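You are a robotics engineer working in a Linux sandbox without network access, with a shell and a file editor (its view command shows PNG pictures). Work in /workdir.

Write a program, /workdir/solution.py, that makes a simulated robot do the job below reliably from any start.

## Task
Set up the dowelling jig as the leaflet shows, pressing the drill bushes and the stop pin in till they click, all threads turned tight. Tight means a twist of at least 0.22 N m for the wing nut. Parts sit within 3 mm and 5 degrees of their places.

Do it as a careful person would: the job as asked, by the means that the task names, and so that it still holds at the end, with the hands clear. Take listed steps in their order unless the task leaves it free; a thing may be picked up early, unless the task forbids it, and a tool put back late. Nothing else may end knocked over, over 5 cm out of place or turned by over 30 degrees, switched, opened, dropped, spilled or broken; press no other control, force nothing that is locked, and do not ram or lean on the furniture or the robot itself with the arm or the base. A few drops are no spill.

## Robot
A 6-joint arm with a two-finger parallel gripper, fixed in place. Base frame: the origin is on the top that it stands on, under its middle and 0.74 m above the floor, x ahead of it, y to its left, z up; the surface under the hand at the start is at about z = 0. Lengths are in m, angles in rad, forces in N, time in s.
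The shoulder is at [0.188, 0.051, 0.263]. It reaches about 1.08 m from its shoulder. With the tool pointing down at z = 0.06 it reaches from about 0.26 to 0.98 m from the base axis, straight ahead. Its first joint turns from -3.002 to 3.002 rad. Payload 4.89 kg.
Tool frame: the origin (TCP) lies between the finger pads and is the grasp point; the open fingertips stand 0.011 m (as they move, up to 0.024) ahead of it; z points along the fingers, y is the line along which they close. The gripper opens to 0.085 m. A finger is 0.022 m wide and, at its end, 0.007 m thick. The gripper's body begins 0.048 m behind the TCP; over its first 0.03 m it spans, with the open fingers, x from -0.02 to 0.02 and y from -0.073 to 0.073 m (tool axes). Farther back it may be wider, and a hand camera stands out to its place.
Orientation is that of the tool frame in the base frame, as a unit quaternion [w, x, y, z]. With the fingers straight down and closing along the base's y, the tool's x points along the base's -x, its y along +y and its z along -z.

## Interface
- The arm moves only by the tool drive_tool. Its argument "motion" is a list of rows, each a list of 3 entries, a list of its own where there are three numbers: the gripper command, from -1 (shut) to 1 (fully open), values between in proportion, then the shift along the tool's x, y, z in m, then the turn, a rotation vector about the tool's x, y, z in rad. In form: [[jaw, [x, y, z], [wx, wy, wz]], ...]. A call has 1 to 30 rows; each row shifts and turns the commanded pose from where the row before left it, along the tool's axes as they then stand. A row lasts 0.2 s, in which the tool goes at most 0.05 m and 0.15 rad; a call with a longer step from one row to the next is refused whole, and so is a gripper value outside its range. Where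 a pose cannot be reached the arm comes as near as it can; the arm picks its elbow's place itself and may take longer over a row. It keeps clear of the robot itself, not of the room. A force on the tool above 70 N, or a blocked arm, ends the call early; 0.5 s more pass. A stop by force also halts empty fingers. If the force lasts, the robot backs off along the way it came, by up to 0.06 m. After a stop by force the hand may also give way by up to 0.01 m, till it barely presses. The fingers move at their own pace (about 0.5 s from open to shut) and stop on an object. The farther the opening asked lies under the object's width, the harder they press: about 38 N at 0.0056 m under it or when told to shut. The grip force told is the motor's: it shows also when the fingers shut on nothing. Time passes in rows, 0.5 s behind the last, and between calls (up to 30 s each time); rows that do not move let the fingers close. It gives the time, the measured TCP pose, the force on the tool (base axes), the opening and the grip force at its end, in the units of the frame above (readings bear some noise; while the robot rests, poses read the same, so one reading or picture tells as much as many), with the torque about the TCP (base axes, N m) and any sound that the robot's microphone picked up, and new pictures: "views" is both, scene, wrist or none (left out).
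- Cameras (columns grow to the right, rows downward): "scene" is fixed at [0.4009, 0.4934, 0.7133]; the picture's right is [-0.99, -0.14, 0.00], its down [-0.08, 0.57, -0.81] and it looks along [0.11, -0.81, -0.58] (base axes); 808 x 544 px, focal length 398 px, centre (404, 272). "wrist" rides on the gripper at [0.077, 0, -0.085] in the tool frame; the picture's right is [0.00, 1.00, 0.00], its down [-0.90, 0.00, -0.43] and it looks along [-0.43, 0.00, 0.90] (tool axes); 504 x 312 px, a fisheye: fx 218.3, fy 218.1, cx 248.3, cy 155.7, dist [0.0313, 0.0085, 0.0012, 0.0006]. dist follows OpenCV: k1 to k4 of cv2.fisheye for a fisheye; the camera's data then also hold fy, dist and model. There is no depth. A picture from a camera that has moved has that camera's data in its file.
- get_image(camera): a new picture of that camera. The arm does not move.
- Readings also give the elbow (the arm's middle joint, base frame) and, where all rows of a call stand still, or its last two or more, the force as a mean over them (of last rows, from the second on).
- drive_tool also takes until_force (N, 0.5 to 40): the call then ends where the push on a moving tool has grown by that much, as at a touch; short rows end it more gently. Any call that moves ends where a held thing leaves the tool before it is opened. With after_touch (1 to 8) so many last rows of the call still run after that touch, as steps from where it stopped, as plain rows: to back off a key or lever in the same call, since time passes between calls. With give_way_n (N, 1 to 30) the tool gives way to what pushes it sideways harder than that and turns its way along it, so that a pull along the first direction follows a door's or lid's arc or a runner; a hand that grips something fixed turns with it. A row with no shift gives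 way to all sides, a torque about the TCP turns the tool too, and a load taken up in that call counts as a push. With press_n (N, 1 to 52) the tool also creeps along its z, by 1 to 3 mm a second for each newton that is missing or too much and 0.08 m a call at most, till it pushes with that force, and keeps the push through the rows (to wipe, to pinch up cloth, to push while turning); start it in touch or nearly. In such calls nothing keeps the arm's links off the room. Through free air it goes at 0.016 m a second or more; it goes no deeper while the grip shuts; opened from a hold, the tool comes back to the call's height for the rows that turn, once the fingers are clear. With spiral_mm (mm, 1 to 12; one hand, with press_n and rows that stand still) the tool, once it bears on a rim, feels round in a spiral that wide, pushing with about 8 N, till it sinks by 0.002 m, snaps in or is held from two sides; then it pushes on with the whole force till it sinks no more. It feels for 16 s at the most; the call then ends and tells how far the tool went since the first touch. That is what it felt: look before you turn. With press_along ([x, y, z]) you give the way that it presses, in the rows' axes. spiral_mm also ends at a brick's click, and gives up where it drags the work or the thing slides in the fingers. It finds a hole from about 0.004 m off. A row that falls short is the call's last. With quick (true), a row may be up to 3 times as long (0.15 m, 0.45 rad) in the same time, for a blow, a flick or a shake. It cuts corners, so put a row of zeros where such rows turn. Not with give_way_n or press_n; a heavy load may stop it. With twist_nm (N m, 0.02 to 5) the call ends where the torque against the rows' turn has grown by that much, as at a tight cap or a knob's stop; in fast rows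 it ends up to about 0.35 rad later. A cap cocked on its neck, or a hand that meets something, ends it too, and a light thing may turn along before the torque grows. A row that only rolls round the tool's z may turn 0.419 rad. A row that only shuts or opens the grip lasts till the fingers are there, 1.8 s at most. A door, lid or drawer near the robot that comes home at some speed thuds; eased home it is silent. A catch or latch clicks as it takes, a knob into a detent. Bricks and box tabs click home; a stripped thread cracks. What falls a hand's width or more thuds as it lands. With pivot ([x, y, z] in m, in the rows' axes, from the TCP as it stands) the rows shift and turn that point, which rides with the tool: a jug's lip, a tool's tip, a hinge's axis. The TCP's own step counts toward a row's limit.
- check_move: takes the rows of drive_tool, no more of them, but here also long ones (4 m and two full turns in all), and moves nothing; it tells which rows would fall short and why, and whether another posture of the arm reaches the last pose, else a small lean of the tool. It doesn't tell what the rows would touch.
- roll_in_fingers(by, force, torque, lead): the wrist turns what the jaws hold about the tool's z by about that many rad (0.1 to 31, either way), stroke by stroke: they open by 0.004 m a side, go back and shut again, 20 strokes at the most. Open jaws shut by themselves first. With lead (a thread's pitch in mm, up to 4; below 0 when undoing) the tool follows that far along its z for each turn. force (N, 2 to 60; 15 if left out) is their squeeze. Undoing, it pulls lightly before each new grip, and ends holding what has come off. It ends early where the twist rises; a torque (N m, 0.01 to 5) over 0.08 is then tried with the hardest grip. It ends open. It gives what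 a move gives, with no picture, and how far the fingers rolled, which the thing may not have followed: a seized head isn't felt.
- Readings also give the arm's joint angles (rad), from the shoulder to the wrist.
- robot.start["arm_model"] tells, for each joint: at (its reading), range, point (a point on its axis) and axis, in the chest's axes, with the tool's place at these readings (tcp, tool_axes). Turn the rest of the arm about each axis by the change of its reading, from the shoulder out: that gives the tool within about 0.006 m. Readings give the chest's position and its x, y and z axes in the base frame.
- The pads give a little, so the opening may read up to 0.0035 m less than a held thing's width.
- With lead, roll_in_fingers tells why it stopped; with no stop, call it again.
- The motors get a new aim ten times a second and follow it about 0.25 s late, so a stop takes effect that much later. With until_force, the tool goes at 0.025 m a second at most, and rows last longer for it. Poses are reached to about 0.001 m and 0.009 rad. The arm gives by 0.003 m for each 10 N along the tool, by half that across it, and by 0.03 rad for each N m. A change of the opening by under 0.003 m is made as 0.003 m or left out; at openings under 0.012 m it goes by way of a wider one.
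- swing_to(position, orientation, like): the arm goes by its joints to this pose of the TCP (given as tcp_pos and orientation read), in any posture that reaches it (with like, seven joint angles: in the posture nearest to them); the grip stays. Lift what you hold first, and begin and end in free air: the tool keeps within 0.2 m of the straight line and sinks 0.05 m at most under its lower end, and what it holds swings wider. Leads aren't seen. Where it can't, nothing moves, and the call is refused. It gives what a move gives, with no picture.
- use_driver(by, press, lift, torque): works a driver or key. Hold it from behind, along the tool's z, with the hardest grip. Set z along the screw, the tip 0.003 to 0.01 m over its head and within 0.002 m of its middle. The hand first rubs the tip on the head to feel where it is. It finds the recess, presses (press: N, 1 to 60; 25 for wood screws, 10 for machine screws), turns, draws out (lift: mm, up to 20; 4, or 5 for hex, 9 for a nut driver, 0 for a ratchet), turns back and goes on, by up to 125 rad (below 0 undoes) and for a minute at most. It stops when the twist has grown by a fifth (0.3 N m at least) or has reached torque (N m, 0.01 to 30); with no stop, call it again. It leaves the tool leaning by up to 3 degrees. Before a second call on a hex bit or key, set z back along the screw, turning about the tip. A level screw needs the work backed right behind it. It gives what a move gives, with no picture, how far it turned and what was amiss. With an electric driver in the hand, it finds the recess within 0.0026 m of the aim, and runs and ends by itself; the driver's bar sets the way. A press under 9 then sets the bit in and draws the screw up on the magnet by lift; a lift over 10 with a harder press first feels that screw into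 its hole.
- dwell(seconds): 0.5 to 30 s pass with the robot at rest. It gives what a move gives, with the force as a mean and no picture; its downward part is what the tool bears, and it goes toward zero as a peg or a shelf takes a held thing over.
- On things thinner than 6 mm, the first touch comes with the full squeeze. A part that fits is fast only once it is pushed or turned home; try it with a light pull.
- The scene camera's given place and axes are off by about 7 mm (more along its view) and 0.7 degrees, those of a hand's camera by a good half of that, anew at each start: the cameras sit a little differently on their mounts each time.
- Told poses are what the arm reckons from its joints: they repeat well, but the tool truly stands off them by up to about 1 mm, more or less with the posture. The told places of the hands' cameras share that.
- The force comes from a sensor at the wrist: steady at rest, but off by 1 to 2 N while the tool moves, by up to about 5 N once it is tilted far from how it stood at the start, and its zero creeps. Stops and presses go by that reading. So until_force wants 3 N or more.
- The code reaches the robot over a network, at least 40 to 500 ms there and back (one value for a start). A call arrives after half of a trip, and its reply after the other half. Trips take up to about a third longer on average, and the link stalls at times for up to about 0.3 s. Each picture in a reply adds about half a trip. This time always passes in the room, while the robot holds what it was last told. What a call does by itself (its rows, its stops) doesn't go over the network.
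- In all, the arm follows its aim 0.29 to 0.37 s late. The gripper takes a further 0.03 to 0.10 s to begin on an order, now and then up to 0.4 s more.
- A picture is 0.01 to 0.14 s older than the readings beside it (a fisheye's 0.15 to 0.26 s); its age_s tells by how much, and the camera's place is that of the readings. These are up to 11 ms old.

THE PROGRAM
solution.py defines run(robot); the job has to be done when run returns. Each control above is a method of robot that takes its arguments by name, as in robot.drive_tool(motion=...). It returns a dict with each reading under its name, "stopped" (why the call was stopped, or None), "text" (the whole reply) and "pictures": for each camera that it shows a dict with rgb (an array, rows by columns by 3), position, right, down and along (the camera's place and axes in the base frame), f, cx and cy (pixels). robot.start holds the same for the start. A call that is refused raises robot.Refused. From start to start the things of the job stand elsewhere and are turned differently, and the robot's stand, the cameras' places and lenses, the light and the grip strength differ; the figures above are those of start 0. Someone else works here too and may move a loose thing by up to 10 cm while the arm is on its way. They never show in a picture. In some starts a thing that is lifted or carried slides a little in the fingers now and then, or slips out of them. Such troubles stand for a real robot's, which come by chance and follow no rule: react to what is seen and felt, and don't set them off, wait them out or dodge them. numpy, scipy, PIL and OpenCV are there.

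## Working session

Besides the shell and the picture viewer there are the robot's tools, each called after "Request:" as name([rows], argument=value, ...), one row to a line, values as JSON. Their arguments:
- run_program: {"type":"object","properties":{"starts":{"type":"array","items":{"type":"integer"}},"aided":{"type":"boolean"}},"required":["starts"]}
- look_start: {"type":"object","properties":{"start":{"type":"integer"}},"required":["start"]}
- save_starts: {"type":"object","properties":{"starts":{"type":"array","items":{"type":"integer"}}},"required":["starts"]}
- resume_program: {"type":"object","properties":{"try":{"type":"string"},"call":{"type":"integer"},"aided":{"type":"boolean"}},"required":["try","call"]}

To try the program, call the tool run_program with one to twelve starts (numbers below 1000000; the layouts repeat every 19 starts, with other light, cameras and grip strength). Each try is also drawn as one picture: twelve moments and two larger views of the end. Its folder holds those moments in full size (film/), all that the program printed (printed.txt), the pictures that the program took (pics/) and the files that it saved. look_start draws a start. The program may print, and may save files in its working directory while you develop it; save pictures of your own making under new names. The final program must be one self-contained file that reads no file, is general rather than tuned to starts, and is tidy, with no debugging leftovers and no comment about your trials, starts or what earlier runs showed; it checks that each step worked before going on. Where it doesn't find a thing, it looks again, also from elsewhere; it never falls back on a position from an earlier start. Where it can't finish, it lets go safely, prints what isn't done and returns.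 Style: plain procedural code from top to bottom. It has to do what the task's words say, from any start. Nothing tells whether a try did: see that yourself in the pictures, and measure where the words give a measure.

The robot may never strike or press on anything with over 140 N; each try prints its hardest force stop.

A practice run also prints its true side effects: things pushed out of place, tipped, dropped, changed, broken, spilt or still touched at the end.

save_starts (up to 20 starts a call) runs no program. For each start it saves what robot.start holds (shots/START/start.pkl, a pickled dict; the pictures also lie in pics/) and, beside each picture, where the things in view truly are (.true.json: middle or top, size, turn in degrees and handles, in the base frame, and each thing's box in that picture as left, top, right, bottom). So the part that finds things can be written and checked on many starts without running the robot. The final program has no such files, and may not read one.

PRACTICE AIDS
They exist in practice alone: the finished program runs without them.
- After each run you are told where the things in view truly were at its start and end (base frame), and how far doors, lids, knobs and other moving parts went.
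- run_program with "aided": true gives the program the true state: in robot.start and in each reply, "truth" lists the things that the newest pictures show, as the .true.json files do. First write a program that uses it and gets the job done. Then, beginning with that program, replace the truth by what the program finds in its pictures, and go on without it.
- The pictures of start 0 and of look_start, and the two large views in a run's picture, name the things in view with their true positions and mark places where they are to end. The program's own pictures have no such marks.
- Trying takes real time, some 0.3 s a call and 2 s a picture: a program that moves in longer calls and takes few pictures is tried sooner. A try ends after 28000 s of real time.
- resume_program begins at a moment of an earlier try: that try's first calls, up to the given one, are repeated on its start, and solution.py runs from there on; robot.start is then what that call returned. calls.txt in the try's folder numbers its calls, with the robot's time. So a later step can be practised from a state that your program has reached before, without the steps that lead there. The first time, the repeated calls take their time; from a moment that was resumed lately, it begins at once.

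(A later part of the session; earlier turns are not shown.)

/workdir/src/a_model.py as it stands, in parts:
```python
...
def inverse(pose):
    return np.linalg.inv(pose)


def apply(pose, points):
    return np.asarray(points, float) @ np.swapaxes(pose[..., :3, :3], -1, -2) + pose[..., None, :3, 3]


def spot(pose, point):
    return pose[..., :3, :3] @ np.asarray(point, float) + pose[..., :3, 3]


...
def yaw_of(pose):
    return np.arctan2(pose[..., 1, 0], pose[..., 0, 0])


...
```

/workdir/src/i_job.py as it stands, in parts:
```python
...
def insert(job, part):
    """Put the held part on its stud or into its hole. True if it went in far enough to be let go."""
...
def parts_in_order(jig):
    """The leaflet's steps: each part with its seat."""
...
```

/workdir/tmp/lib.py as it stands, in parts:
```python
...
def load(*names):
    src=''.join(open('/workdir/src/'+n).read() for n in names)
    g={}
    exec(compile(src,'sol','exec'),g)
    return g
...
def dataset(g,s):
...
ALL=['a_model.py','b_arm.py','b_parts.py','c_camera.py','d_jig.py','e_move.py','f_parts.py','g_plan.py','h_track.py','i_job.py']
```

```bash
cd /workdir && cat src/i_job* tmp/dev.py; cat build.sh pl.sh mkres.py
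```

```text
# ---------------------------------------------------------------- handling one part

def rise(job, height=LIFT):
    """Go straight up, as far as the arm can."""
    job.aim = job.tool if np.linalg.norm(job.aim[:3, 3] - job.tool[:3, 3]) > 0.002 else job.aim
    return slide(job, shifted(job.aim, Z * height), 0.02)


def lower(job, tool, force):
    """Go gently down to a pose or to a touch. Gives how far above the pose the hand stands."""
    slide(job, tool, 0.002 if job.aim[2, 3] - tool[2, 3] < 0.058 else 0.003, until_force=force)
    return job.tool[2, 3] - tool[2, 3]


def let_go(job, slack=0.004):
    """Open the fingers a little, go straight up, then open them wide."""
    if job.held:
        job.held.pose, job.held = job.tool @ job.held.in_hand, None
    if job.opening == 0:
        set_fingers(job, job.reply["width"] + 2 * slack)
    rise(job)
    set_fingers(job, FULL_OPENING)


def pick(job, part, plan):
    """Take the part up. False if it has moved, is out of reach or did not come along."""
    kind, grip = part.kind, plan.spin @ plan.grip
    part.failed.append(part.pose @ grip)
    if not travel(job, shifted(part.pose @ grip, Z * LIFT)):
        return False
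    solids, view = obstacles(job, part), snap(job)
    if best_views([view], middle_of(part) - Z * 0.02, solids, 1):
        score, pose = refine(kind, part.pose, [view], solids, on_flat(kind, 0.001))
        if score < 0.15 or np.linalg.norm(spot(pose, kind.middle) - middle_of(part)) > 0.003:
            part.failed.pop()
            return False
    part.pose = refine(kind, part.pose, part.views + [view], solids, on_flat(kind, 0.0007))[1]
    tool = part.pose @ grip
    set_fingers(job, plan.opening)
    if not (within_reach(job, line(job.aim, tool)) and slide(job, shifted(tool, Z * 0.032))):
        let_go(job)
        return False
    above = lowest_tip(tool, plan.hold.width) - floor_of(job, part)
    advance = lowest_tip(tool, plan.opening) - lowest_tip(tool, plan.hold.width)
    deeper = above + advance + 0.003 if above < 0.002 else 0
    lower(job, shifted(tool, -Z * deeper), 5)
    short = job.tool[2, 3] - tool[2, 3]
    if job.reply["stopped"]:
        rise(job, advance + 0.0005)
    width = set_fingers(job, 0) if short < 0.002 else 0
    if not plan.hold.width - (0.0045 if plan.hold.square else 0.014) < width < plan.hold.width + 0.003:
        let_go(job)
        return False
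    part.in_hand, job.held = inverse(grip), part
    part.in_hand[[0, 2], 3] = (inverse(job.tool) @ part.pose)[[0, 2], 3]
    part.failed.pop()
    rise(job)
    return job.held is part


def carry(job, part, goals, height):
    """Hold the part that high over the best of the goals that the arm gets to. Gives the goal and its tool pose."""
    for level in GRASP_LEVELS:
        tools, costs = goal_costs(job, part, goals, inverse(part.in_hand)[None], job.reply["width"], level)
        costs = costs[:, 0] + 0.05 * np.abs(joints_for(tools[:, 0]) - joints_for(job.aim)).sum(1)
        for index in np.argsort(costs)[:min(np.isfinite(costs).sum(), 6)]:
            tool, over = tools[index, 0], shifted(goals.poses[index] @ inverse(part.in_hand), Z * height)
            if travel(job, over) and within_reach(job, line(over, tool)):
                return goals.poses[index], tool
            if not job.held:
                return None, None
    return None, None


def set_down(job, part):
    """Lay the held part on free bench."""
    goal, tool = carry(job, part, bench_places(job, part), LIFT)
    if goal is not None:
        slide(job, shifted(tool, Z * 0.02))
        lower(job, shifted(tool, -Z * 0.002), 4)
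    elif job.held:
        lower(job, shifted(job.aim, -Z * job.aim[2, 3]), 4)
    let_go(job)


def insert(job, part):
    """Put the held part on its stud or into its hole. True if it went in far enough to be let go."""
    kind, grip = part.kind, inverse(part.in_hand)
    mouth = kind.shank or STUD_TOP - part.seat[2, 3]
    short = short_of_seat(kind, grip, job.reply["width"])
    goal, _ = carry(job, part, part.seats, mouth + 0.016)
    if goal is None:
        return False
    for twist, spiral in ((0, 4), (0.007, 6), (-0.007, 6))[:3 if kind is BAR else 2]:
        tool = goal @ frame(axes=about(Z, twist)) @ grip
        if slide(job, shifted(tool, Z * (mouth + 0.008)), 0.01):
            left = lower(job, shifted(tool, Z * (short - 0.002)), 5) - 0.002
            if job.held and left > 0.003:
                rest(job, 6, press_n=8, spiral_mm=spiral, press_along=(-job.tool[2, :3]).tolist())
        if not job.held or job.tool[2, 3] - tool[2, 3] < short + 0.003:
            return job.held is part
        rise(job, tool[2, 3] + mouth + 0.016 - job.tool[2, 3])
    return False


def place(job, part):
    """Bring a loose part to its stud or hole, by way of the bench if it cannot be held rightly at once."""
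    for _ in range(10):
        if not locate(job, part):
            return False
        if on_seat(part):
            return True
        check_neighbours(job, part)
        plan = plan_grasp(job, part)
        if plan and pick(job, part, plan):
            if plan.direct and insert(job, part):
                let_go(job)
                if part.kind.proud or measure_on_seat(job, part):
                    return True
            elif job.held:
                set_down(job, part)
        if job.opening != FULL_OPENING:
            let_go(job)
    return False


# ---------------------------------------------------------------- making a part fast

def go_over(job, point, yaws, opening, sweep=0.0):
    """Hover with the fingers straight down over a point for their tips, at the best of the yaws.

    The wrist must be free to turn on by `sweep`. Gives the tool's pose with the tips at the point.
    """
    tools = frame(point + Z * tip_reach(opening), about(Z, yaws) @ DOWN)
    turns = tools[:, None] @ frame(axes=about(Z, np.linspace(0, sweep, 9)))
    solids = [solid for solid in obstacles(job) if gap_to(solid, point) > 0.012]
    rooms = clearance(job, turns.reshape(-1, 4, 4), opening, solids).reshape(len(tools), -1).min(1)
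    rolls = joints_for(tools)[:, 5]
    costs = np.where((rooms > 0.001) & (rolls + sweep < job.limits[5, 1] - 0.07),
                     np.abs(rolls + sweep / 2) - 200 * np.minimum(rooms, 0.015), np.inf)
    for index in np.argsort(costs)[:min(np.isfinite(costs).sum(), 4)]:
        if travel(job, shifted(tools[index], Z * 0.04)):
            return tools[index]
    return None


def press_home(job, part):
    """Feel with the shut fingers that a bush or the pin stands in its hole, and press on it until it clicks."""
    tool = go_over(job, spot(part.seat, Z * part.kind.height), yaw_of(ANY_YAW), 0)
    if tool is None:
        return False
    set_fingers(job, 0)
    proud = lower(job, shifted(tool, -Z * 0.003), 4) - 0.003
    stands = bool(job.reply["stopped"]) and proud < 0.0105
    for force in (15, 28, 40, 52, 52):
        if stands and "heard: snap" not in job.heard:
            rest(job, 4, press_n=force)
    rise(job)
    set_fingers(job, FULL_OPENING)
    if stands:
        part.pose = part.seat
    return stands and "heard: snap" in job.heard


def screwed(tool, angle, steps, lead=0.0):
    """Poses that turn the tool clockwise about its axis, following a thread with that lead."""
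    angles = np.linspace(0, angle, steps + 1)[1:]
    return tool @ frame(angles[:, None] * Z * lead / (2 * np.pi), about(Z, angles))


def over_stud(part, height):
    return part.seat[:3, 3] + Z * height


def run_down(job, part):
    """Turn the wing nut by its wing tips, half a turn at a time, until it bears on the bar."""
    opening = 0.052
    tool = go_over(job, over_stud(part, 0.009), yaw_of(part.pose) + np.array([0.5, 1.5]) * np.pi, opening, 2.7)
    if tool is None:
        return False
    set_fingers(job, opening)
    if lower(job, tool, 6) > 0.003:
        return False
    stroke = min(np.pi, job.limits[5, 1] - 0.05 - joints_for(tool)[5])
    for _ in range(20):
        if abs(set_fingers(job, 0) - 0.042) > 0.004:
            return False
        whole = drive(job, screwed(job.aim, stroke, 14, THREAD_LEAD), twist_nm=0.12)
        part.pose = frame(part.seat[:3, 3], about(Z, yaw_of(job.tool) + np.pi / 2))
        set_fingers(job, opening)
        if not whole:
            return True
        tool = frame(tool[:3, 3], job.aim[:3, :3])
        drive(job, screwed(tool, -np.pi, 8))
        stroke = np.pi
    return False


def bears_on_bar(job, part):
    """Feel for the tops of the wings, from the grip on their tips, to tell whether the nut is right down."""
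    opening = 0.032
    tool = frame(over_stud(part, NUT.height + tip_reach(opening)), job.aim[:3, :3])
    slide(job, shifted(tool, Z * 0.012), 0.01)
    set_fingers(job, opening)
    return abs(lower(job, shifted(tool, -Z * 0.004), 4) - 0.004) < 0.002


def tighten(job, part):
    """Turn the nut tight with the half-open fingers as a fork on its wings."""
    opening, lag = 0.024, 0.73
    tool = go_over(job, over_stud(part, 0.004), yaw_of(part.pose) + np.array([0, np.pi]), opening, 2.2)
    if tool is None:
        return False
    set_fingers(job, opening)
    if lower(job, tool, 6) > 0.003:
        return False
    rest(job, 3)
    idle, twists = job.reply["ft_torque"][2], [0]
    drive(job, screwed(job.aim, lag - 0.15, 5), twist_nm=0.2)
    for _ in range(5):
        drive(job, screwed(job.aim, 0.6, 30), twist_nm=0.33)
        if "torque" in (job.reply["stopped"] or ""):
            break
    while len(twists) < 70 and np.sum(np.array(twists) > TIGHT) < 2:
        drive(job, list(screwed(job.aim, 0.025 if max(twists) > 0.15 else 0.04, 1)) * 3)
        twists.append(job.reply["ft_torque"][2] - idle)
    part.pose = frame(part.seat[:3, 3], about(Z, yaw_of(job.tool) + lag))
    drive(job, screwed(job.tool, -0.15, 1))
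    return np.sum(np.array(twists) > TIGHT) >= 2


def screw_on(job, part):
    """Run a wing nut down its stud and turn it tight."""
    for _ in range(3):
        done = run_down(job, part) and bears_on_bar(job, part)
        let_go(job)
        if done:
            done = tighten(job, part)
            let_go(job)
        if done or not measure_on_seat(job, part):
            return done
    return False


# ---------------------------------------------------------------- the job

THREAD_LEAD, TIGHT = 0.00125, 0.36


def new_job(robot):
    job = SimpleNamespace(robot=robot, parts=[], held=None, jig=None, fixed=[], views=[], heard=[],
                          opening=FULL_OPENING, camera_error=np.eye(4))
    note(job, robot.start)
    job.aim = job.tool
    job.limits = np.delete(np.array(robot.start["arm_model"]["range"]), 2, 0)
    job.camera_told = inverse(job.tool) @ view_of(robot.start["pictures"]["wrist"]).told
    return job


def parts_in_order(jig):
    """The leaflet's steps: each part with its seat."""
    steps = [(RISER, (x, STUD_Y, PLATE_TOP)) for x in (-STUD_X, STUD_X)] + [(BAR, (0, STUD_Y, RISER_TOP))]
    steps += [(NUT, (x, STUD_Y, BAR_TOP)) for x in (-STUD_X, STUD_X)]
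    steps += [(kind, (x, STUD_Y, BAR_TOP - kind.shank)) for kind, (_, _, x, _) in zip(BUSH_KINDS, BUSHES)]
    steps += [(PIN, PIN_HOLE + (PLATE_TOP - PIN.shank,))]
    parts = []
    for kind, at in steps:
        poses = jig @ frame(at) @ ANY_YAW[::24 if kind is BAR else 1]
        parts.append(SimpleNamespace(kind=kind, seat=poses[0], pose=None, fitted=False, failed=[], views=[],
                                     seats=SimpleNamespace(poses=poses, costs=np.zeros(len(poses)))))
    return parts


def fit(job, part):
    """Put the part in its place and make it fast."""
    job.heard = []
    fasten = screw_on if part.kind is NUT else press_home if part.kind.shank else None
    for _ in range(3):
        if not place(job, part):
            return False
        if fasten is None or fasten(job, part):
            return True
    return False


def run(robot):
    job = new_job(robot)
    if not find_jig(job):
        print("Nothing is done: the jig was not found.")
        return
    job.parts = parts_in_order(job.jig)
    map_parts(job)
    assemble(job)


def assemble(job):
    for part in job.parts:
        part.fitted = part.fitted or fit(job, part)
        if not part.fitted:
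            break
    rise(job)
    missing = [part.kind.name for part in job.parts if not part.fitted]
    print("Not done: " + ", ".join(missing) + "." if missing else "The jig is set up.")


# ======== development harness (not part of the final file)
import time as _time, functools as _ft, pickle as _pk
np.set_printoptions(precision=2, suppress=True, linewidth=200)
_S = SimpleNamespace(depth=0, truth=[], job=None, calls=0, t0=_time.time())
def _log(*a): print('%4d %5.0fs' % (_S.calls, _S.job.reply['time'] if _S.job else 0), ' ' * _S.depth, *a, flush=True)
def _true(part):
    key = part.kind.name.split()[0] if 'bush' in part.kind.name else part.kind.name.split()[-1]
    pose = _S.job.tool @ part.in_hand if _S.job.held is part else part.pose
    if pose is None: return 'no pose'
    c = spot(pose, part.kind.middle); cj = spot(inverse(_S.job.jig), c) * 1000
    tilt = np.degrees(np.arccos(np.clip(pose[2, 2], -1, 1)))
    txt = 'J%s tilt %.0f' % (cj.round(1), tilt)
    ts = [t for t in _S.truth if key in t['name']]
    if ts:
        t = min(ts, key=lambda t: np.linalg.norm(np.array(t['centre']) - c))
        txt += ' | err %s true tilt %s' % (((c - t['centre']) * 1000).round(1), t['tilt'])
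        if part.kind in (NUT, BAR): txt += ' dyaw %.1f' % ((np.degrees(yaw_of(pose)) - t['yaw'] + 90) % 180 - 90)
    return txt
def _wrap(name, pre=False):
    f = globals()[name]
    @_ft.wraps(f)
    def g(job, *a, **k):
        part = a[0] if a and hasattr(a[0], 'kind') else None
        if pre: _log('>', name, part.kind.name if part else '')
        _S.depth += 1; _S.last = None
        r = f(job, *a, **k)
        _S.depth -= 1
        txt = r if isinstance(r, (bool, np.bool_)) or r is None else ''
        if name == 'plan_grasp' and r:
            T = part.pose @ r.spin @ r.grip
            txt = 'direct %s hold %d tilt %.0f/%.0f open %.0f' % (r.direct, [h is r.hold for h in part.kind.holds].index(True), np.degrees(np.arccos(-T[2, 2].clip(-1, 1))), np.degrees(np.arccos(-r.grip[2, 2].clip(-1, 1))), 1000 * (r.opening - r.hold.width))
        if name == 'carry': txt = r[0] is not None
        if name == 'candidates': txt = len(r)
        _log(name, part.kind.name if part else '', txt, _true(part) if part and name not in ('plan_grasp', 'candidates', 'carry') else '', 'sc %s' % (_S.scores if name == 'measure_in_hand' else round(_S.last, 2)) if _S.last is not None and name in ('inspect', 'measure_in_hand', 'measure_on_seat', 'pick') else '')
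        return r
    globals()[name] = g
for _n in ('inspect', 'plan_grasp', 'pick', 'insert', 'set_down', 'measure_on_seat', 'press_home', 'run_down', 'bears_on_bar', 'tighten', 'find_jig', 'map_parts', 'candidates'): _wrap(_n)
_wrap('fit', True)
def _keep(name):
    f = globals()[name]
    def g(*a, **k):
        r = f(*a, **k); _S.last = r[0]; _S.scores = getattr(_S, 'scores', [])[-2:] + [round(float(r[0]), 2)]; return r
    globals()[name] = g
_keep('refine'); _keep('search')
_carry = carry
def carry(job, part, goals, height):
    r = _carry(job, part, goals, height)
    if job.held and _S.truth:
        job.robot.r.get_image and job.robot.get_image(camera='wrist'); _log('carried', r[0] is not None, _true(part))
    else: _log('carried', r[0] is not None, 'held', job.held is not None)
    return r
_travel = travel
def travel(job, goal):
    r = _travel(job, goal)
    if not r: _log('travel failed', goal[:3, 3] * 1000, joints_for(goal))
    return r
_new_job, _run = new_job, run
class _W:
    def __init__(s, robot): s.r = robot; s.Refused = robot.Refused; s.start = robot.start
    def __getattr__(s, n):
        def f(**k):
            _S.calls += 1
            try: r = getattr(s.r, n)(**k)
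            except s.Refused as e: _log('REFUSED', n, str(e)[:100]); raise
            if r.get('truth'): _S.truth = r['truth']
            if n == 'check_move':
                if 'short' in r['text']: _log('CHK', r['text'][:110])
            elif n != 'get_image':
                extra = [l[:100] for l in r['text'].splitlines() if l.startswith(('heard', 'the tool went', 'out of'))]
                if r['stopped'] or extra or 'press_n' in k or (n == 'drive_tool' and len(k['motion']) == 3 and abs(k['motion'][0][2][2]) > .02):
                    _log('.', {a: b for a, b in k.items() if a not in ('motion', 'press_along')}, 'z %.1f' % (1000 * r['tcp_pos'][2]), 'F', r['contact_force'], 'Tz', r['ft_torque'][2], 'w %.1f' % (1000 * r['width']), 'q %.2f' % r['joint angles'][-1], (r['stopped'] or '').split(';')[0][:90], *extra)
            return r
        return f
def new_job(robot):
    _S.job = _new_job(robot); return _S.job
_STATES = {}
_locate = locate
def locate(job, part):
    if job.held is None: _STATES[_S.calls] = [dict(pose=p.pose, fitted=p.fitted, failed=list(p.failed)) for p in job.parts]
    return _locate(job, part)
RESUME = {}
def _resumed(robot):
    d = RESUME[min(RESUME, key=lambda t: abs(t - robot.start['time']))]; _S.calls = d['call']
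    job = _S.job = SimpleNamespace(robot=robot, parts=[], held=None, jig=d['jig'], fixed=d['fixed'], views=[], heard=[], opening=FULL_OPENING, camera_error=d['err'], limits=d['limits'], camera_told=d['told'])
    note(job, robot.start); job.aim = job.tool; settle(job, job.tool)
    job.parts = parts_in_order(job.jig)
    if d.get('state'):
        for p, st in zip(job.parts, d['state']): p.__dict__.update(st)
    else:
        truth = list(robot.get_image(camera='scene')['truth'])
        for p in job.parts:
            key = p.kind.name.split()[0] if 'bush' in p.kind.name else p.kind.name.split()[-1]
            ts = [t for t in truth if key in t['name']]
            if not ts: continue
            t = min(ts, key=lambda t: np.linalg.norm(np.array(t['centre']) - spot(p.seat, p.kind.middle))); truth.remove(t)
            p.fitted = np.linalg.norm(np.array(t['centre']) - spot(p.seat, p.kind.middle)) < .004
            a = np.radians(t['yaw']); R = about(Z, a) if t['tilt'] < 45 else about(Z, a - (0 if p.kind is NUT else np.pi / 2)) @ LYING
            p.pose = frame(np.array(t['centre']) - R @ p.kind.middle, R)
    _MAIN(job)
_MAIN = lambda job: assemble(job)
def run(robot):
    try: (_resumed if robot.start['time'] > 0 else _run)(_W(robot))
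    finally:
        job = _S.job
        _pk.dump(dict(jig=job.jig, err=job.camera_error, told=job.camera_told, limits=job.limits, fixed=job.fixed, states=_STATES), open('job.pkl', 'wb'))
        print('real %.0f s' % (_time.time() - _S.t0))
#!/bin/sh
cd /workdir
cat src/a_model.py src/b_arm.py src/b_parts.py src/c_camera.py src/e_move.py src/d_jig.py src/f_parts.py src/g_plan.py src/h_track.py src/i_job.py > solution.py
[ "$1" = dev ] && cat tmp/dev.py $2 >> solution.py
python3 -c "exec(compile(open('solution.py').read(),'s','exec'),{})" && wc -l solution.py
#!/bin/sh
# short form of a try's log
sed -e 's/stopped in row \([0-9]*\): the force on the tool changed by as much as was asked/TOUCH r\1/' -e 's/stopped in row [0-9]*: it sank and bears again, or is held from two sides the tool went since the first touch:/SANK/' -e 's/stopped in row \([0-9]*\): the torque grew by the amount asked/TWIST r\1/' -e "s/'until_force'/uf/" -e "s/'press_n'/pn/" -e "s/, 'spiral_mm'/ sp/" -e 's/true tilt/tt/' runs/$1/printed.txt | cut -c1-${2:-170}
import sys,pickle,base64,subprocess
R={}; extra=''
for a in sys.argv[1:]:
    if a.endswith('.py'): extra=open(a).read(); continue
    run,call=a.split('@'); call=int(call)
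    d=pickle.load(open(f'/workdir/runs/{run}/job.pkl','rb')); st=d.pop('states',{})
    ks=[k for k in st if k<=call]; d['state']=st[max(ks)] if ks else None; d['call']=call
    t=[float(l.split()[1]) for l in open(f'/workdir/runs/{run}/calls.txt') if l.split()[0]==str(call)][0]
    R[t]=d; print(run,t,'states at',sorted(st))
open('/workdir/tmp/res.py','w').write("import base64 as _b\nRESUME = _pk.loads(_b.b64decode(%r))\n"%base64.b64encode(pickle.dumps(R))+extra)
subprocess.run(['./build.sh','dev','tmp/res.py'])
```

```bash
cd /workdir && cat src/c_camera.py src/d_jig.py src/f_parts.py; cat tmp/lib.py tmp/t_plan.py tmp/crop.py
```

```text
# ---------------------------------------------------------------- pictures

def tone(rgb):
    """Colour as lightness, redness and yellowness, in which the light's strength and cast only add an offset."""
    return np.log(np.asarray(rgb, np.float32) + 8) @ np.float32([[0.17, 1.3, 0], [0.17, -1.3, 1], [0.17, 0, -1]])


def view_of(picture):
    """A picture with its camera's told pose and lens."""
    axes = Rotation.from_matrix(np.array([picture["right"], picture["down"], picture["along"]]).T).as_matrix()
    rgb = np.asarray(picture["rgb"], np.float32)
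    told = frame(picture["position"], axes)
    return SimpleNamespace(log=np.log(rgb + 8), tone=blur(tone(rgb), 0.6), told=told, pose=told, dist=picture.get("dist"), hand=[],
                           focal=np.array([picture["f"], picture.get("fy", picture["f"])]),
                           centre=np.array([picture["cx"], picture["cy"]]),
                           lit=np.ones(rgb.shape[:2], np.float32))


def project(view, points, pose=None):
    """Pixel (column, row) of points."""
    pose = view.pose if pose is None else pose
    local = (points - pose[:3, 3]) @ pose[:3, :3]
    if view.dist is None:
        return view.centre + view.focal * local[..., :2] / np.maximum(local[..., 2:], 1e-3)
    radius = np.hypot(local[..., 0], local[..., 1]) + 1e-9
    angle = np.arctan2(radius, local[..., 2])
    bent = angle * np.polyval(np.r_[view.dist[::-1], 1], angle * angle)
    return view.centre + view.focal * local[..., :2] * (bent / radius)[..., None]


def sample(image, pixels):
    """Values of an image at pixels; zero outside it."""
    flat = pixels.reshape(-1, pixels.shape[-2], 2).astype(np.float32)
    values = cv2.remap(image, flat, None, cv2.INTER_LINEAR, borderMode=cv2.BORDER_CONSTANT)
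    return values.reshape(pixels.shape[:-1] + image.shape[2:])


def blur(image, sigma):
    return cv2.GaussianBlur(image, (0, 0), sigma)


def grid(pose, half_x, half_y, step):
    """Points on a pose's xy plane, as rows (y) by columns (x)."""
    xs, ys = np.meshgrid(np.arange(-half_x, half_x + step / 2, step), np.arange(-half_y, half_y + step / 2, step))
    return apply(pose, np.stack([xs, ys, 0 * xs], -1))


# ---------------------------------------------------------------- finding the fixed things

CALIBRATION_VIEWS = [(0, (0, -0.1, 1), 0.24), (np.pi / 2, (0, -0.6, 1), 0.2), (np.pi / 2, (0.3, -0.1, 1), 0.2),
                     (np.pi, (0, -0.1, 1), 0.24), (-np.pi / 2, (0, -0.4, 1), 0.2), (-np.pi / 2, (-0.4, -0.2, 1), 0.2)]


def bright_patch(view, centre, half, step, solid, yaws):
    """Best pose and match of a solid's top face, which is lighter than the bench around it."""
    top = solid.corners[:, 2].max()
    points = grid(frame((centre[0], centre[1], top)), half, half, step)
    pixels = project(view, points)
    seen = sample(view.lit, pixels) > 0.99
    light = sample(view.log[..., 1], pixels)
    light[~seen] = np.median(light[seen]) if seen.any() else 0
    reach = step * np.ceil((np.linalg.norm(solid.corners[:, :2], axis=1).max() + 0.035) / step)
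    found = []
    for yaw in yaws:
        gap = gap_to(solid, grid(frame(Z * top / 2, about(Z, -yaw)), reach, reach, step))
        inside, rim = (gap < -step / 3).astype(np.float32), ((gap > step / 3) & (gap < 0.03)).astype(np.float32)
        means = [cv2.filter2D(light, -1, mask / mask.sum()) for mask in (inside, rim)]
        spreads = [cv2.filter2D(light ** 2, -1, mask / mask.sum()) - mean ** 2
                   for mask, mean in zip((inside, rim), means)]
        match = (means[0] - means[1]) / np.sqrt(np.maximum(2 * spreads[0] + spreads[1], 0) + 0.04)
        row, column = np.unravel_index(match.argmax(), match.shape)
        found.append((match[row, column], frame(points[row, column] * (1, 1, 0), about(Z, yaw))))
    return max(found, key=first)


def dark_mark(view, pose, x, y, radius):
    """Pixel and contrast of a round dark mark near (x, y) on the plate, or None."""
    half = radius + 0.009
    points = grid(pose @ frame((x, y, PLATE_TOP)), half, half, 0.0004)
    pixels = project(view, points)
    if sample(view.lit, pixels).min() < 0.99:
        return None
    light = np.exp(sample(view.log[..., :2].mean(2), pixels))
    dark = 1 - light / np.percentile(light, 75)
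    middle = len(points) // 2
    off = np.linalg.norm(points - points[middle, middle], axis=-1)
    centre = points.reshape(-1, 3)[np.where(off < 0.007, blur(dark, radius / 0.0008), -1).argmax()]
    for _ in range(4):
        off = np.linalg.norm(points - centre, axis=-1)
        around = np.median(dark[(off > radius + 0.002) & (off < radius + 0.004)])
        contrast = np.median(dark[off < 0.85 * radius]) - around
        if contrast < 0.15:
            return None
        weight = np.clip((dark - around) / contrast - 0.2, 0, 0.6) * (off < radius + 0.002)
        centre = (points * weight[..., None]).sum((0, 1)) / weight.sum()
    return project(view, centre), contrast


def plate_in(view, guess, span):
    """The plate's pose as one wrist picture shows it, and the pixels of its marks by number."""
    yaws = yaw_of(guess) + np.radians(np.arange(-span, span + 1, 1.0))
    _, pose = bright_patch(view, guess[:2, 3], 0.26, 0.002, PLATE_FACE, yaws)
    readings = []
    for candidate in (pose, pose @ frame(axes=about(Z, np.pi))):
        marks = {number: dark_mark(view, candidate, *mark) for number, mark in enumerate(PLATE_MARKS)}
        marks = {number: mark for number, mark in marks.items() if mark}
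        readings.append((marks[4][1] if 4 in marks else 0, candidate, {n: mark[0] for n, mark in marks.items()}))
    return max(readings, key=first)


def calibrate(job, sightings):
    """Fit the camera's seat on the hand and the jig's pose to the plate's marks. Gives the misfit in pixels."""
    marks = np.array([(x, y, PLATE_TOP) for x, y, _ in PLATE_MARKS])
    start = job.jig

    def poses(values):
        return frame(values[:3], turn(values[3:6])), start @ frame(values[6:9], about(Z, values[9]))

    def misfit(values):
        error, jig = poses(values)
        misses = [project(view, spot(jig, marks[number]), view.told @ error) - pixel
                  for view, found in sightings for number, pixel in found.items()]
        return np.r_[np.ravel(misses), values[:3] / 0.02, values[3:6] / 0.03, values[8] / 0.0005]

    result = least_squares(misfit, np.zeros(10), loss="soft_l1", f_scale=0.4, x_scale=0.01)
    job.camera_error, job.jig = poses(result.x)
    job.jig[2, 3] = 0
    return np.median(np.abs(result.fun[:-7]))


def find_block(job, views):
    """The pose of the holed block beside the plate on which most views agree."""
    yaws = yaw_of(job.jig) + np.radians(np.arange(-16, 17, 2))
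    found = [bright_patch(view, spot(job.jig, (0.28, -0.03, 0)), 0.14, 0.002, BLOCK, yaws) for view in views]
    return max(found, key=lambda entry: entry[0] + sum(
        score for score, pose in found if np.linalg.norm(pose[:3, 3] - entry[1][:3, 3]) < 0.01))[1]


def find_leaflet(job, views):
    """The leaflet's pose: the place behind the jig where its face is whiter than what borders it."""
    along = np.linspace(0.03, 0.97, 12)
    border = np.array([(u, v) for u in along for v in (0, 1)] + [(u, v) for u in (0, 1) for v in along])

    def on_face(margin):
        u, v = ((border - 0.5) * (1 + margin * np.array([2 / LEAFLET_WIDTH, 2 / 0.297])) + 0.5).T
        return np.c_[(u - 0.5) * LEAFLET_WIDTH, v * LEAFLET_LEAN, v * LEAFLET_TOP]

    best = np.array([0, 0.2, 0])
    for spans, step, margin in (((0.36, 0.16, 0.5), 0.02, 0.02), ((0.03, 0.03, 0.08), 0.005, 0.006)):
        axes = [np.arange(-span, span + 1e-6, size) for span, size in zip(spans, (step, step, 2.5 * step))]
        tries = best + np.stack(np.meshgrid(*axes), -1).reshape(-1, 3)
        poses = job.jig @ frame(tries * (1, 1, 0), about(Z, tries[:, 2]))
        score = np.zeros(len(poses))
        for view in views:
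            white = np.clip((blur(view.log[..., 2], 1) - view.log[..., 2][view.lit > 0].min()) / 4, 0, 1)
            white = np.dstack([white, view.lit])
            inner, outer = (sample(white, project(view, apply(poses, on_face(m)))) for m in (-margin, margin))
            score += (np.clip(inner[..., 0] - outer[..., 0], -0.25, 0.25) * inner[..., 1] * outer[..., 1]).sum(1)
        best = tries[score.argmax()]
    return poses[score.argmax()]


def find_jig(job):
    """Find the jig, calibrate the wrist camera on it and map what stands round it."""
    for _ in range(3):
        scene = view_of(job.robot.get_image(camera="scene")["pictures"]["scene"])
        _, guess = bright_patch(scene, (0.45, -0.15), 0.75, 0.006, PLATE_FACE, np.radians(np.arange(0, 180, 4)))
        job.fixed = [box(-2, 2, -2, 2, 0, LEAFLET_TOP)]
        view = look(job, spot(guess, Z * 0.27), 0.14)
        contrast, pose, marks = plate_in(view, guess, 6) if view else (0, None, {})
        if contrast and len(marks) >= 3:
            break
    else:
        return False
    job.jig = pose
    room = [box(-1.5, 1.5, 0.41, 1, 0, 1.5), box(-1.5, 1.5, 0.28, 1, 0.42, 0.72)]
    job.fixed = [moved(solid, pose) for solid in room + [box(-0.6, 0.6, 0.1, 1, 0, LEAFLET_TOP),
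                                                         box(-1, 1, -1, 1, 0, STUD_TOP)]] + [PLINTH]
    views, sightings = [view], [(view, marks)]
    for heading, side, distance in CALIBRATION_VIEWS:
        view = look(job, spot(pose, (0, -0.01, STUD_TOP + 0.001)), distance,
                    pose[:3, :3] @ side, yaw_of(pose) + heading)
        if view:
            views.append(view)
            contrast, seen, marks = plate_in(view, pose, 3)
            if contrast and angle_between(seen, pose) < 0.2:
                sightings.append((view, marks))
    if len(sightings) < 4 or calibrate(job, sightings) > 1.0:
        return False
    job.views = [corrected(job, view) for view in views]
    job.fixed = [moved(solid, job.jig) for solid in [PLATE, FENCE] + STUDS + room]
    job.fixed += [moved(BLOCK, find_block(job, views)), moved(LEAFLET, find_leaflet(job, views)), PLINTH]
    return True


# ---------------------------------------------------------------- finding the loose parts

def in_sight(view, centre, radius, solids):
    """Those solids that may stand before or behind a ball in this view."""
    eye = view.pose[:3, 3]
    ray = eye + np.arange(0, np.linalg.norm(centre - eye) + 0.1, 0.01)[:, None] * unit(centre - eye)
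    return [solid for solid in solids + view.hand if gap_to(solid, ray).min() < radius + 0.01]


def probes(kind, pose, view, scene):
    """Pairs of points, in the part's frame, to both sides of each edge that the view shows, and their due contrast."""
    eye, edges = view.pose[:3, 3], kind.edges
    sight = unit(spot(inverse(pose), eye) - edges[:, :3])
    facing = np.einsum("nij,nj->ni", edges[:, 6:12].reshape(-1, 2, 3), sight) > 0
    sharp = (edges[:, 6:9] * edges[:, 9:12]).sum(1) < 0.5
    shown = (facing[:, 0] != facing[:, 1]) | (facing.all(1) & sharp)
    edges, sight, facing = edges[shown], sight[shown], facing[shown]
    across = np.cross(edges[:, 3:6], sight)
    length = np.minimum(np.linalg.norm(across, axis=1), 0.004)
    across = unit(across) * np.sign((across * (edges[:, 6:9] + edges[:, 9:12])).sum(1))[:, None]
    reach = 1.3 * np.linalg.norm(eye - spot(pose, kind.middle)) / view.focal[0]
    pairs = edges[:, :3] + reach * np.array([-across, across])
    solids = [moved(solid, pose) for solid in kind.looks] + scene
    points = apply(pose, pairs.reshape(-1, 3))
    number, share, normal = (value.reshape((2, -1) + value.shape[1:]) for value in first_hit(eye, points, solids))
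    tones = tone([solid.colour for solid in solids] + [BENCH])[number]
    tones[..., 0] -= 0.5 * (1 - np.maximum(normal[..., 2], 0))
    due = tones[0] - tones[1]
    covered = (share < 0.98) & (number != edges[:, 12])
    keep = (number[0] == edges[:, 12]) & ~covered[1] & (sample(view.lit, project(view, points))
                                                       .reshape(2, -1).min(0) > 0.99)
    weight = length * np.minimum(np.linalg.norm(due, axis=1) / 0.4, 1) * keep
    return pairs[:, weight > 0], due[weight > 0], weight[weight > 0]


def match(kind, poses, views, sets):
    """How well the pictures show the due contrasts at each pose, from -1 to 1; hidden edges count as unseen."""
    total, weights = np.zeros(len(poses)), 0.8 * kind.radius * len(views)
    for view, (pairs, due, weight) in zip(views, sets):
        if len(weight):
            tones = sample(view.tone, project(view, apply(poses, pairs.reshape(-1, 3))))
            seen = tones[:, :len(weight)] - tones[:, len(weight):]
            size = np.linalg.norm(due, axis=1)
            total += ((seen * due).sum(-1) / np.sqrt((seen ** 2).sum(-1) + (0.6 * size) ** 2)) @ (weight / size)
            weights += weight.sum()
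    return total / weights


def nudged(pose, centre, moves):
    """The pose after moves (shift and turn about the centre, six numbers each)."""
    return frame(centre + moves[..., :3], turn(moves[..., 3:])) @ shifted(pose, -centre)


def refine(kind, pose, views, solids, freedom):
    """Match and pose after a search along the rows of `freedom`, each a shift and turn of the size expected."""
    scenes = [in_sight(view, spot(pose, kind.middle), kind.radius, solids) for view in views]
    draws = np.random.default_rng(0).normal(size=(8, 40 * len(freedom), len(freedom)))
    for draw, scale in zip(draws, (1, 0.8, 0.6, 0.45, 0.3, 0.2, 0.14, 0.1)):
        sets = [probes(kind, pose, view, scene) for view, scene in zip(views, scenes)]
        moves = np.vstack([np.zeros(6), scale * draw @ freedom])
        scores = match(kind, nudged(pose, spot(pose, kind.middle), moves), views, sets)
        pose = nudged(pose, spot(pose, kind.middle), moves[np.argsort(-scores)[:4]].mean(0))
    return match(kind, pose[None], views, sets)[0], pose


def on_flat(kind, size):
    """The freedom of a part that rests on a flat top."""
    return np.diag([size, size, 0, 0, 0, size / kind.radius])[[0, 1, 5]]


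def in_air(kind, size):
    return np.diag([size] * 3 + [size / kind.radius] * 2 + [size / kind.radius])


def search(kind, place, views, solids, span):
    """Best match and pose of a part that rests, in any of its ways, near a place on a flat top."""
    scenes = [in_sight(view, place, kind.radius + span, solids) for view in views]
    step = 0.007 * min(np.linalg.norm(view.pose[:3, 3] - place) for view in views) + 0.0003
    shifts = grid(np.eye(4), span, span, step).reshape(-1, 3)
    shifts = frame(shifts[np.linalg.norm(shifts, axis=1) <= span + step])
    found = [(0, None)]
    in_hole = [frame(-Z * kind.shank)] if kind.shank and place[2] > 0.01 else []
    for rank, resting in enumerate(in_hole + kind.rests):
        round_about = abs(resting[2, 2]) > 0.99 and kind not in (NUT, BAR)
        count = 1 if round_about else 96 if kind is BAR else 20
        best = []
        for yaw in np.arange(count) * 2 * np.pi / count:
            pose = frame(place, about(Z, yaw)) @ resting
            sets = [probes(kind, pose, view, scene) for view, scene in zip(views, scenes)]
            scores = match(kind, shifts @ pose, views, sets)
            best.append((scores.max(), shifts[scores.argmax()] @ pose))
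        score, pose = refine(kind, max(best, key=first)[1], views, solids, on_flat(kind, step))
        body = apply(pose, kind.hull)
        if min(gap_to(solid, body[body[:, 2] > place[2] + 0.003]).min() for solid in solids) > -0.004:
            found.append((score - 0.015 * rank, pose))
    return max(found, key=first)


def ground(points, solids):
    """The points lowered onto the low solid or the bench beneath them."""
    heights = np.zeros(points.shape[:-1])
    for solid in solids:
        top = solid.corners[:, 2].max()
        if top < 0.07 and np.ptp(solid.corners[:, :2], axis=0).max() > 0.1:
            under = gap_to(solid, points * (1, 1, 0) + Z * (top - 0.003)) < 0
            heights[under] = np.maximum(heights[under], top)
    return points * (1, 1, 0) + heights[..., None] * Z


def roundness(image, sigma):
    """How strongly an image bulges at each point in its flattest direction: edges and lines give nothing."""
    image = blur(np.float32(image), sigma)
    xx, yy, xy = (cv2.Sobel(image, -1, dx, dy, scale=sigma ** 2 / 4) for dx, dy in ((2, 0), (0, 2), (1, 1)))
    return -(xx + yy) / 2 - np.hypot((xx - yy) / 2, xy)


def hints(job, kind, views, solids):
    """Places, the likeliest first, where the views agree on one of the kind's signs."""
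    step = 0.0025
    places = ground(grid(job.jig @ frame((0, -0.04, 0)), 0.66, 0.38, step), solids)
    found = []
    for colour, radius, height in kind.signs:
        due = unit(tone(colour) - tone(BENCH))
        total, weights = np.zeros(places.shape[:2]), np.full(places.shape[:2], 0.15)
        for view in views:
            eye, pixels = view.pose[:3, 3], project(view, places + Z * height)
            distance = np.linalg.norm(places - eye, axis=-1)
            weight = (sample(view.lit, pixels) > 0.99) * (distance < 0.55) * (0.3 / distance) ** 2
            weight[weight > 0] *= ~hidden(eye, places[weight > 0] + Z * height, solids)
            levels = np.uint8(np.clip(40 * (view.tone - tone(BENCH)) + 128, 0, 255))
            seen = (np.float32(levels) - cv2.medianBlur(levels, 45)) / 40
            along = seen @ due
            shows = np.maximum(along - 0.5 * np.linalg.norm(seen - along[..., None] * due, axis=-1), 0)
            blobs = roundness(sample(shows, pixels) * (weight > 0), 0.7 * radius / step)
            total += weight * np.sqrt(np.maximum(blobs, 0))
            weights += weight
        strength = np.float32(total / weights)
        peaks = (strength == cv2.dilate(strength, np.ones((15, 15)))) & (strength > 0.03)
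        found += list(enumerate(places[peaks][np.argsort(-strength[peaks])]))
    return [place for _, place in sorted(found, key=first)
            if min(gap_to(solid, place + Z * 0.008) for solid in solids) > 0.003]


def best_views(views, place, solids, count):
    """The nearest views that show the place."""
    place = place + Z * 0.02
    views = [view for view in views if sample(view.lit, project(view, place[None]))[0] > 0.99
             and not hidden(view.pose[:3, 3], place, solids)[0]]
    return sorted(views, key=lambda view: np.linalg.norm(view.pose[:3, 3] - place))[:count]


import sys,pickle,glob,json,time
def load(*names):
    src=''.join(open('/workdir/src/'+n).read() for n in names)
    g={}
    exec(compile(src,'sol','exec'),g)
    return g
def runs():
    out={}
    for f in sorted(glob.glob('/workdir/runs/01[012]_start*/data.pkl')):
        out[int(f.split('start')[1].split('/')[0])]=f
    return dict(sorted(out.items()))
def truth_pose(g,t):
    np=g['np']; n=t['name']
    kind=g['RISER'] if 'riser' in n else g['BAR'] if 'bar' in n else g['NUT'] if 'nut' in n else g['PIN'] if 'pin' in n else [k for k in g['BUSH_KINDS'] if k.name.split()[0] in n][0] if 'bush' in n else None
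    if kind is None: return None,None
    a=np.radians(t['yaw']); Z=g['Z']
    if t['tilt']<45: R=g['about'](Z,a)
    elif kind is g['NUT']: R=g['about'](Z,a)@g['LYING']
    else: R=g['about'](Z,a-np.pi/2)@g['LYING']
    return kind,g['frame'](np.array(t['centre'])-R@kind.middle,R)
def dataset(g,s):
    np=g['np']; d=pickle.load(open(runs()[s],'rb'))
    job=g['SimpleNamespace'](camera_error=d['err'],camera_told=d['told'],jig=d['jig'],leaflet=d['leaflet'],limits=d['limits'],held=None,parts=[])
    job.block=job.jig@g['frame']((.26,-.0285,0))
    box=g['box']; moved=g['moved']
    job.fixed=[moved(x,job.jig) for x in [g['PLATE'],g['FENCE']]+g['STUDS']+[box(-1.5, 1.5, 0.41, 1, 0, 1.5), box(-1.5, 1.5, 0.28, 1, 0.42, 0.72)]]+[moved(g['BLOCK'],job.block),moved(g['LEAFLET'],job.leaflet)]
    views=[]
    for p,w in d['pics']:
        v=g['view_of'](p); v.tool=v.told@g['inverse'](d['told']); v.opening=w; v.rgb=np.asarray(p['rgb']); views.append(g['corrected'](job,v))
    truth={k:truth_pose(g,t) for k,t in d['truth'].items()}
    truth={k:v for k,v in truth.items() if v[0] is not None}
    return d,job,views,truth
ALL=['a_model.py','b_arm.py','b_parts.py','c_camera.py','d_jig.py','e_move.py','f_parts.py','g_plan.py','h_track.py','i_job.py']
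import os; os.environ['OMP_NUM_THREADS']='1'; os.environ['OPENBLAS_NUM_THREADS']='1'
import sys; sys.path.insert(0,'tmp')
from lib import *
g=load(*ALL); globals().update(g)
np.set_printoptions(precision=2,suppress=True,linewidth=200); cv2.setNumThreads(1)
mode=sys.argv[1]
def desc(job,part):
    p=plan_grasp(job,part)
    if p is None: return part.kind.name[:3]+' NONE'
    T=part.pose@p.spin@p.grip; hi=[i for i,h in enumerate(part.kind.holds) if h is p.hold][0]
    x=''
    if not p.direct:
        b=bench_places(job,part); tl,c=goal_costs(job,part,b,p.grip[None],p.hold.width,GRASP_LEVELS[0]); i=c[:,0].argmin()
        x=' STAGE(%d->%d)'%(round(np.degrees(np.arccos(-tl[i,0,2,2].clip(-1,1)))),round(np.degrees(np.arccos(b.poses[i,2,2].clip(-1,1)))))
    return '%s%s%s %d/%d s%d a%.1f%s'%(part.kind.name[:3],x,' h%d'%hi if hi else '',round(np.degrees(np.arccos(-T[2,2].clip(-1,1)))),round(np.degrees(np.arccos(-p.grip[2,2].clip(-1,1)))),1000*short_of_seat(part.kind,p.grip,p.hold.width),1000*lowest_tip(T,p.hold.width),'' if p.opening-p.hold.width>.011 else ' TIGHT%d'%round(500*(p.opening-p.hold.width)))
for s in [int(x) for x in sys.argv[2:]] or runs():
    d,job,views,truth=dataset(g,s); t=time.time(); job.fixed+=[PLINTH]
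    job.parts=parts_in_order(job.jig); left=list(truth.values())
    for part in job.parts:
        i=[i for i,(k,p) in enumerate(left) if k is part.kind][0]; part.pose=left.pop(i)[1]
    out=[]
    for part in job.parts:
        if mode=='all': out.append(desc(job,part))
        elif part.kind.name.split()[-1].startswith(mode) or part.kind.name.startswith(mode):
            c=spot(part.pose,part.kind.middle)*(1,1,0); yw=yaw_of(part.pose)
            for r in part.kind.rests:
                part.pose=frame(c,about(Z,yw))@r; out.append(desc(job,part))
            out.append('\n  ')
        part.pose=part.seat
    print(s,'|'.join(out),round(time.time()-t),flush=True)
import sys,json,pickle,numpy as np,cv2
sys.path.insert(0,'/workdir/tmp')
from lib import *
g=load(*ALL)
def crop(run,n,P,half=.035,size=420):
    d=pickle.load(open(f'/workdir/runs/{run}/job.pkl','rb'))
    p=json.load(open(f'/workdir/runs/{run}/pics/{n:03d}_wrist.json')); im=cv2.imread(f'/workdir/runs/{run}/pics/{n:03d}_wrist.png'); p['rgb']=im[...,::-1]
    v=g['view_of'](p); v.pose=v.told@d['err']
    W=g['spot'](d['jig'],np.array(P)/1000); c=g['project'](v,W); r=half*v.focal[0]/np.linalg.norm(W-v.pose[:3,3])
    M=np.float32([[size/2/r,0,size/2-c[0]*size/2/r],[0,size/2/r,size/2-c[1]*size/2/r]])
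    o=cv2.warpAffine(im,M,(size,size),flags=cv2.INTER_CUBIC); o=np.uint8(np.clip(o*1.4,0,255)); cv2.putText(o,str(n),(5,20),0,.6,(0,255,0),1); return o
if __name__=='__main__':
    run=sys.argv[1]; rows=[]
    for a in sys.argv[2:]:
        ns,P=a.split('@'); P=[float(x) for x in P.split(',')]
        rows+=[crop(run,int(n),P) for n in ns.split(',')]
    while len(rows)%3: rows.append(0*rows[0])
    cv2.imwrite('/workdir/tmp/a.png',np.vstack([np.hstack(rows[i:i+3]) for i in range(0,len(rows),3)]))
```

```bash
cd /workdir && ./pl.sh 018_start8 | head -40; ls runs/018_start8; nproc; free -g
```

```text
  37    52s  find_jig  True  
  77   104s   candidates guide bar 1  
  77   104s   candidates red bush 1  
  77   104s   candidates yellow bush 1  
  77   104s   candidates blue bush 1  
  77   104s   candidates wing nut 1  
  77   104s   candidates wing nut 2  
  77   104s   candidates stop pin 4  
  77   104s   candidates riser 1  
  77   104s   candidates riser 1  
  77   104s  map_parts  None  
  77   104s  > fit riser
  82   140s   inspect riser False J[-191.6 -218.4   12. ] tilt 0 | err [-44.9 -36.4   0. ] tt 0 sc 0.08
  97   159s   candidates riser 1  
 107   173s   inspect riser True J[-184.8 -161.1   12. ] tilt 0 | err [ 0.3 -0.6  0. ] tt 0 sc 0.57
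 107   173s   plan_grasp riser direct True hold 0 tilt 0/0 open 12  
 118   196s   pick riser True J[-185.2 -160.9   71.5] tilt 0 | err [ 0.2 -0.1 -0.5] tt 0 sc 0.56
 123   199s    carried True J[-110.5   23.9  105.9] tilt 0 | err [-0.5  0.1 -0.1] tt 0
 125   201s    . {uf: 5} z 48.3 F [0.5, 0.6, -0.2] Tz 0.02 w 27.9 q 2.13 TOUCH r24
 125   207s   insert riser True J[-109.8   23.8   29.8] tilt 0 | err [-0.1 -0.5 -0.2] tt 0 
 130   214s   measure_on_seat riser True J[-109.6   23.    27.4] tilt 0 | err [-0.5 -1.2 -2.6] tt 0 sc 0.59
 130   214s  fit riser True J[-109.6   23.    27.4] tilt 0 | err [-0.5 -1.2 -2.6] tt 0 
 130   214s  > fit riser
 147   237s   inspect riser True J[-323.7   53.3   12. ] tilt 0 | err [0.1 0.3 0. ] tt 0 sc 0.39
 147   237s   plan_grasp riser direct False hold 0 tilt 15/15 open 12  
 149   237s    . {} z 89.7 F [1.0, 1.0, 0.2] Tz 0.03 w 85.1 q -0.22 
 158   257s   pick riser True J[-324.1   52.8   72.3] tilt 0 | err [0.5 0.3 0.3] tt 0 sc 0.42
 165   265s    carried True J[  89.8 -139.9   72.4] tilt 0 | err [-0.2 -0.3  0.4] tt 0
 167   267s    . {uf: 4} z 30.5 F [0.6, 0.9, 1.3] Tz 0.05 w 27.3 q -0.06 TOUCH r12
 170   276s   set_down riser None J[  90.1 -140.    12.4] tilt 0 | err [-0.1 -0.6  0.4] tt 0 
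 180   288s   inspect riser True J[  90.3 -139.9   12. ] tilt 0 | err [ 0.1 -0.7 -0. ] tt 0 sc 0.39
 180   288s   plan_grasp riser direct False hold 0 tilt 0/0 open 12  
 191   310s   pick riser True J[  89.8 -139.8   71.6] tilt 0 | err [-0.1 -0.3 -0.4] tt 0 sc 0.42
 196   313s    carried True J[  90.  -139.9   71.6] tilt 0 | err [-0.  -0.4 -0.4] tt 0
 198   315s    . {uf: 4} z 26.3 F [0.3, 0.6, 0.6] Tz 0.01 w 27.3 q 2.03 TOUCH r12
 201   324s   set_down riser None J[  90.  -139.7   11.9] tilt 0 | err [ 0.1 -0.3 -0.1] tt 0 
 211   338s   inspect riser True J[  89.9 -139.8   12. ] tilt 0 | err [-0.  -0.4 -0. ] tt 0 sc 0.38
 211   338s   plan_grasp riser direct False hold 0 tilt 0/0 open 12  
 222   362s   pick riser True J[  89.9 -139.5   72.4] tilt 0 | err [ 0.2 -0.1 -0.6] tt 0 sc 0.4
 227   364s    carried True J[  89.7 -140.3   71.3] tilt 0 | err [ 0.4 -0.5  0.3] tt 0
calls.txt
film
film.png
job.pkl
pics
printed.txt
solution.py
2
               total        used        free      shared  buff/cache   available
Mem:               3           0           3           0           0           3
Swap:              0           0           0
```

```bash
cd /workdir && cat > tmp/t_8.py <<'E'
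import sys; sys.path.insert(0,'tmp')
from lib import *
g=load(*ALL); globals().update(g)
np.set_printoptions(precision=1,suppress=True,linewidth=200)
d=pickle.load(open('runs/018_start8/job.pkl','rb'))
J=inverse(d['jig'])
print(d['jig'][:3,3]*1000, np.degrees(yaw_of(d['jig'])))
for s in d['fixed']:
    c=apply(J,s.corners)*1000; print(c.min(0),c.max(0))
st=d['states'][sorted(d['states'])[2]]
parts=parts_in_order(d['jig'])
for p,s in zip(parts,st):
    print(p.kind.name, None if s['pose'] is None else (spot(J@s['pose'],p.kind.middle)*1000, s['pose'][2,2]))
dd,job,views,truth=dataset(g,8)
for k,(kind,pose) in truth.items(): print(k,spot(J@pose,kind.middle)*1000)
E
python3 tmp/t_8.py
```

```text
[ 585.9 -192.8    0. ] -44.88044972258352
[-160.  -63.    0.] [160.  80.  18.]
[-160.   62.    0.] [160.  80.  38.]
[-114.   20.   18.] [-106.   28.   78.]
[106.  20.  18.] [114.  28.  78.]
[-1500.   410.     0.] [1500. 1000. 1500.]
[-1500.   280.   420.] [1500. 1000.  720.]
[ 46.9 -64.8   0. ] [156.9  45.2  24. ]
[-273.4  129.3    0. ] [176. 400. 265.]
[-738.6 -524.4    0. ] [-286.1  -71.8  103. ]
riser (array([-109.6,   23. ,   27.4]), np.float64(0.9999999999999998))
riser (array([  90.1, -140. ,   12.4]), np.float64(0.9999992856910102))
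guide bar (array([  20.3, -228.5,   11. ]), np.float64(0.9999999999999999))
wing nut (array([-292.6, -186.3,    9. ]), np.float64(2.2204460492503128e-16))
wing nut (array([-255.4,    4.3,    9. ]), np.float64(2.2204460492503123e-16))
red bush (array([178.8, -41.4,  12. ]), np.float64(2.2204460492503126e-16))
yellow bush (array([291.5,  -0.2,  16. ]), np.float64(0.9999999999999996))
blue bush (array([ 355. , -160.2,   16. ]), np.float64(0.9999999999999999))
stop pin (array([322.5, -94.5,   9. ]), np.float64(2.220446049250313e-16))
('jig riser', (0.394, 0.073, 0.012)) [-323.5   52.9   12. ]
('jig riser', (0.295, -0.212, 0.012)) [-192.6 -218.9   12. ]
('guide bar', (0.439, -0.368, 0.011)) [  19.5 -227.8   11. ]
('red drill bush', (0.683, -0.348, 0.012)) [178.3 -41.4  12. ]
('yellow drill bush', (0.792, -0.397, 0.02)) [290.1   0.7  20. ]
('blue drill bush', (0.724, -0.556, 0.016)) [ 354.1 -159.9   16. ]
('stop pin', (0.746, -0.487, 0.009)) [321.  -95.5   9. ]
('wing nut', (0.246, -0.117, 0.009)) [-294.3 -186.1    9. ]
('wing nut', (0.407, -0.009, 0.009)) [-256.5    4.     9. ]
```

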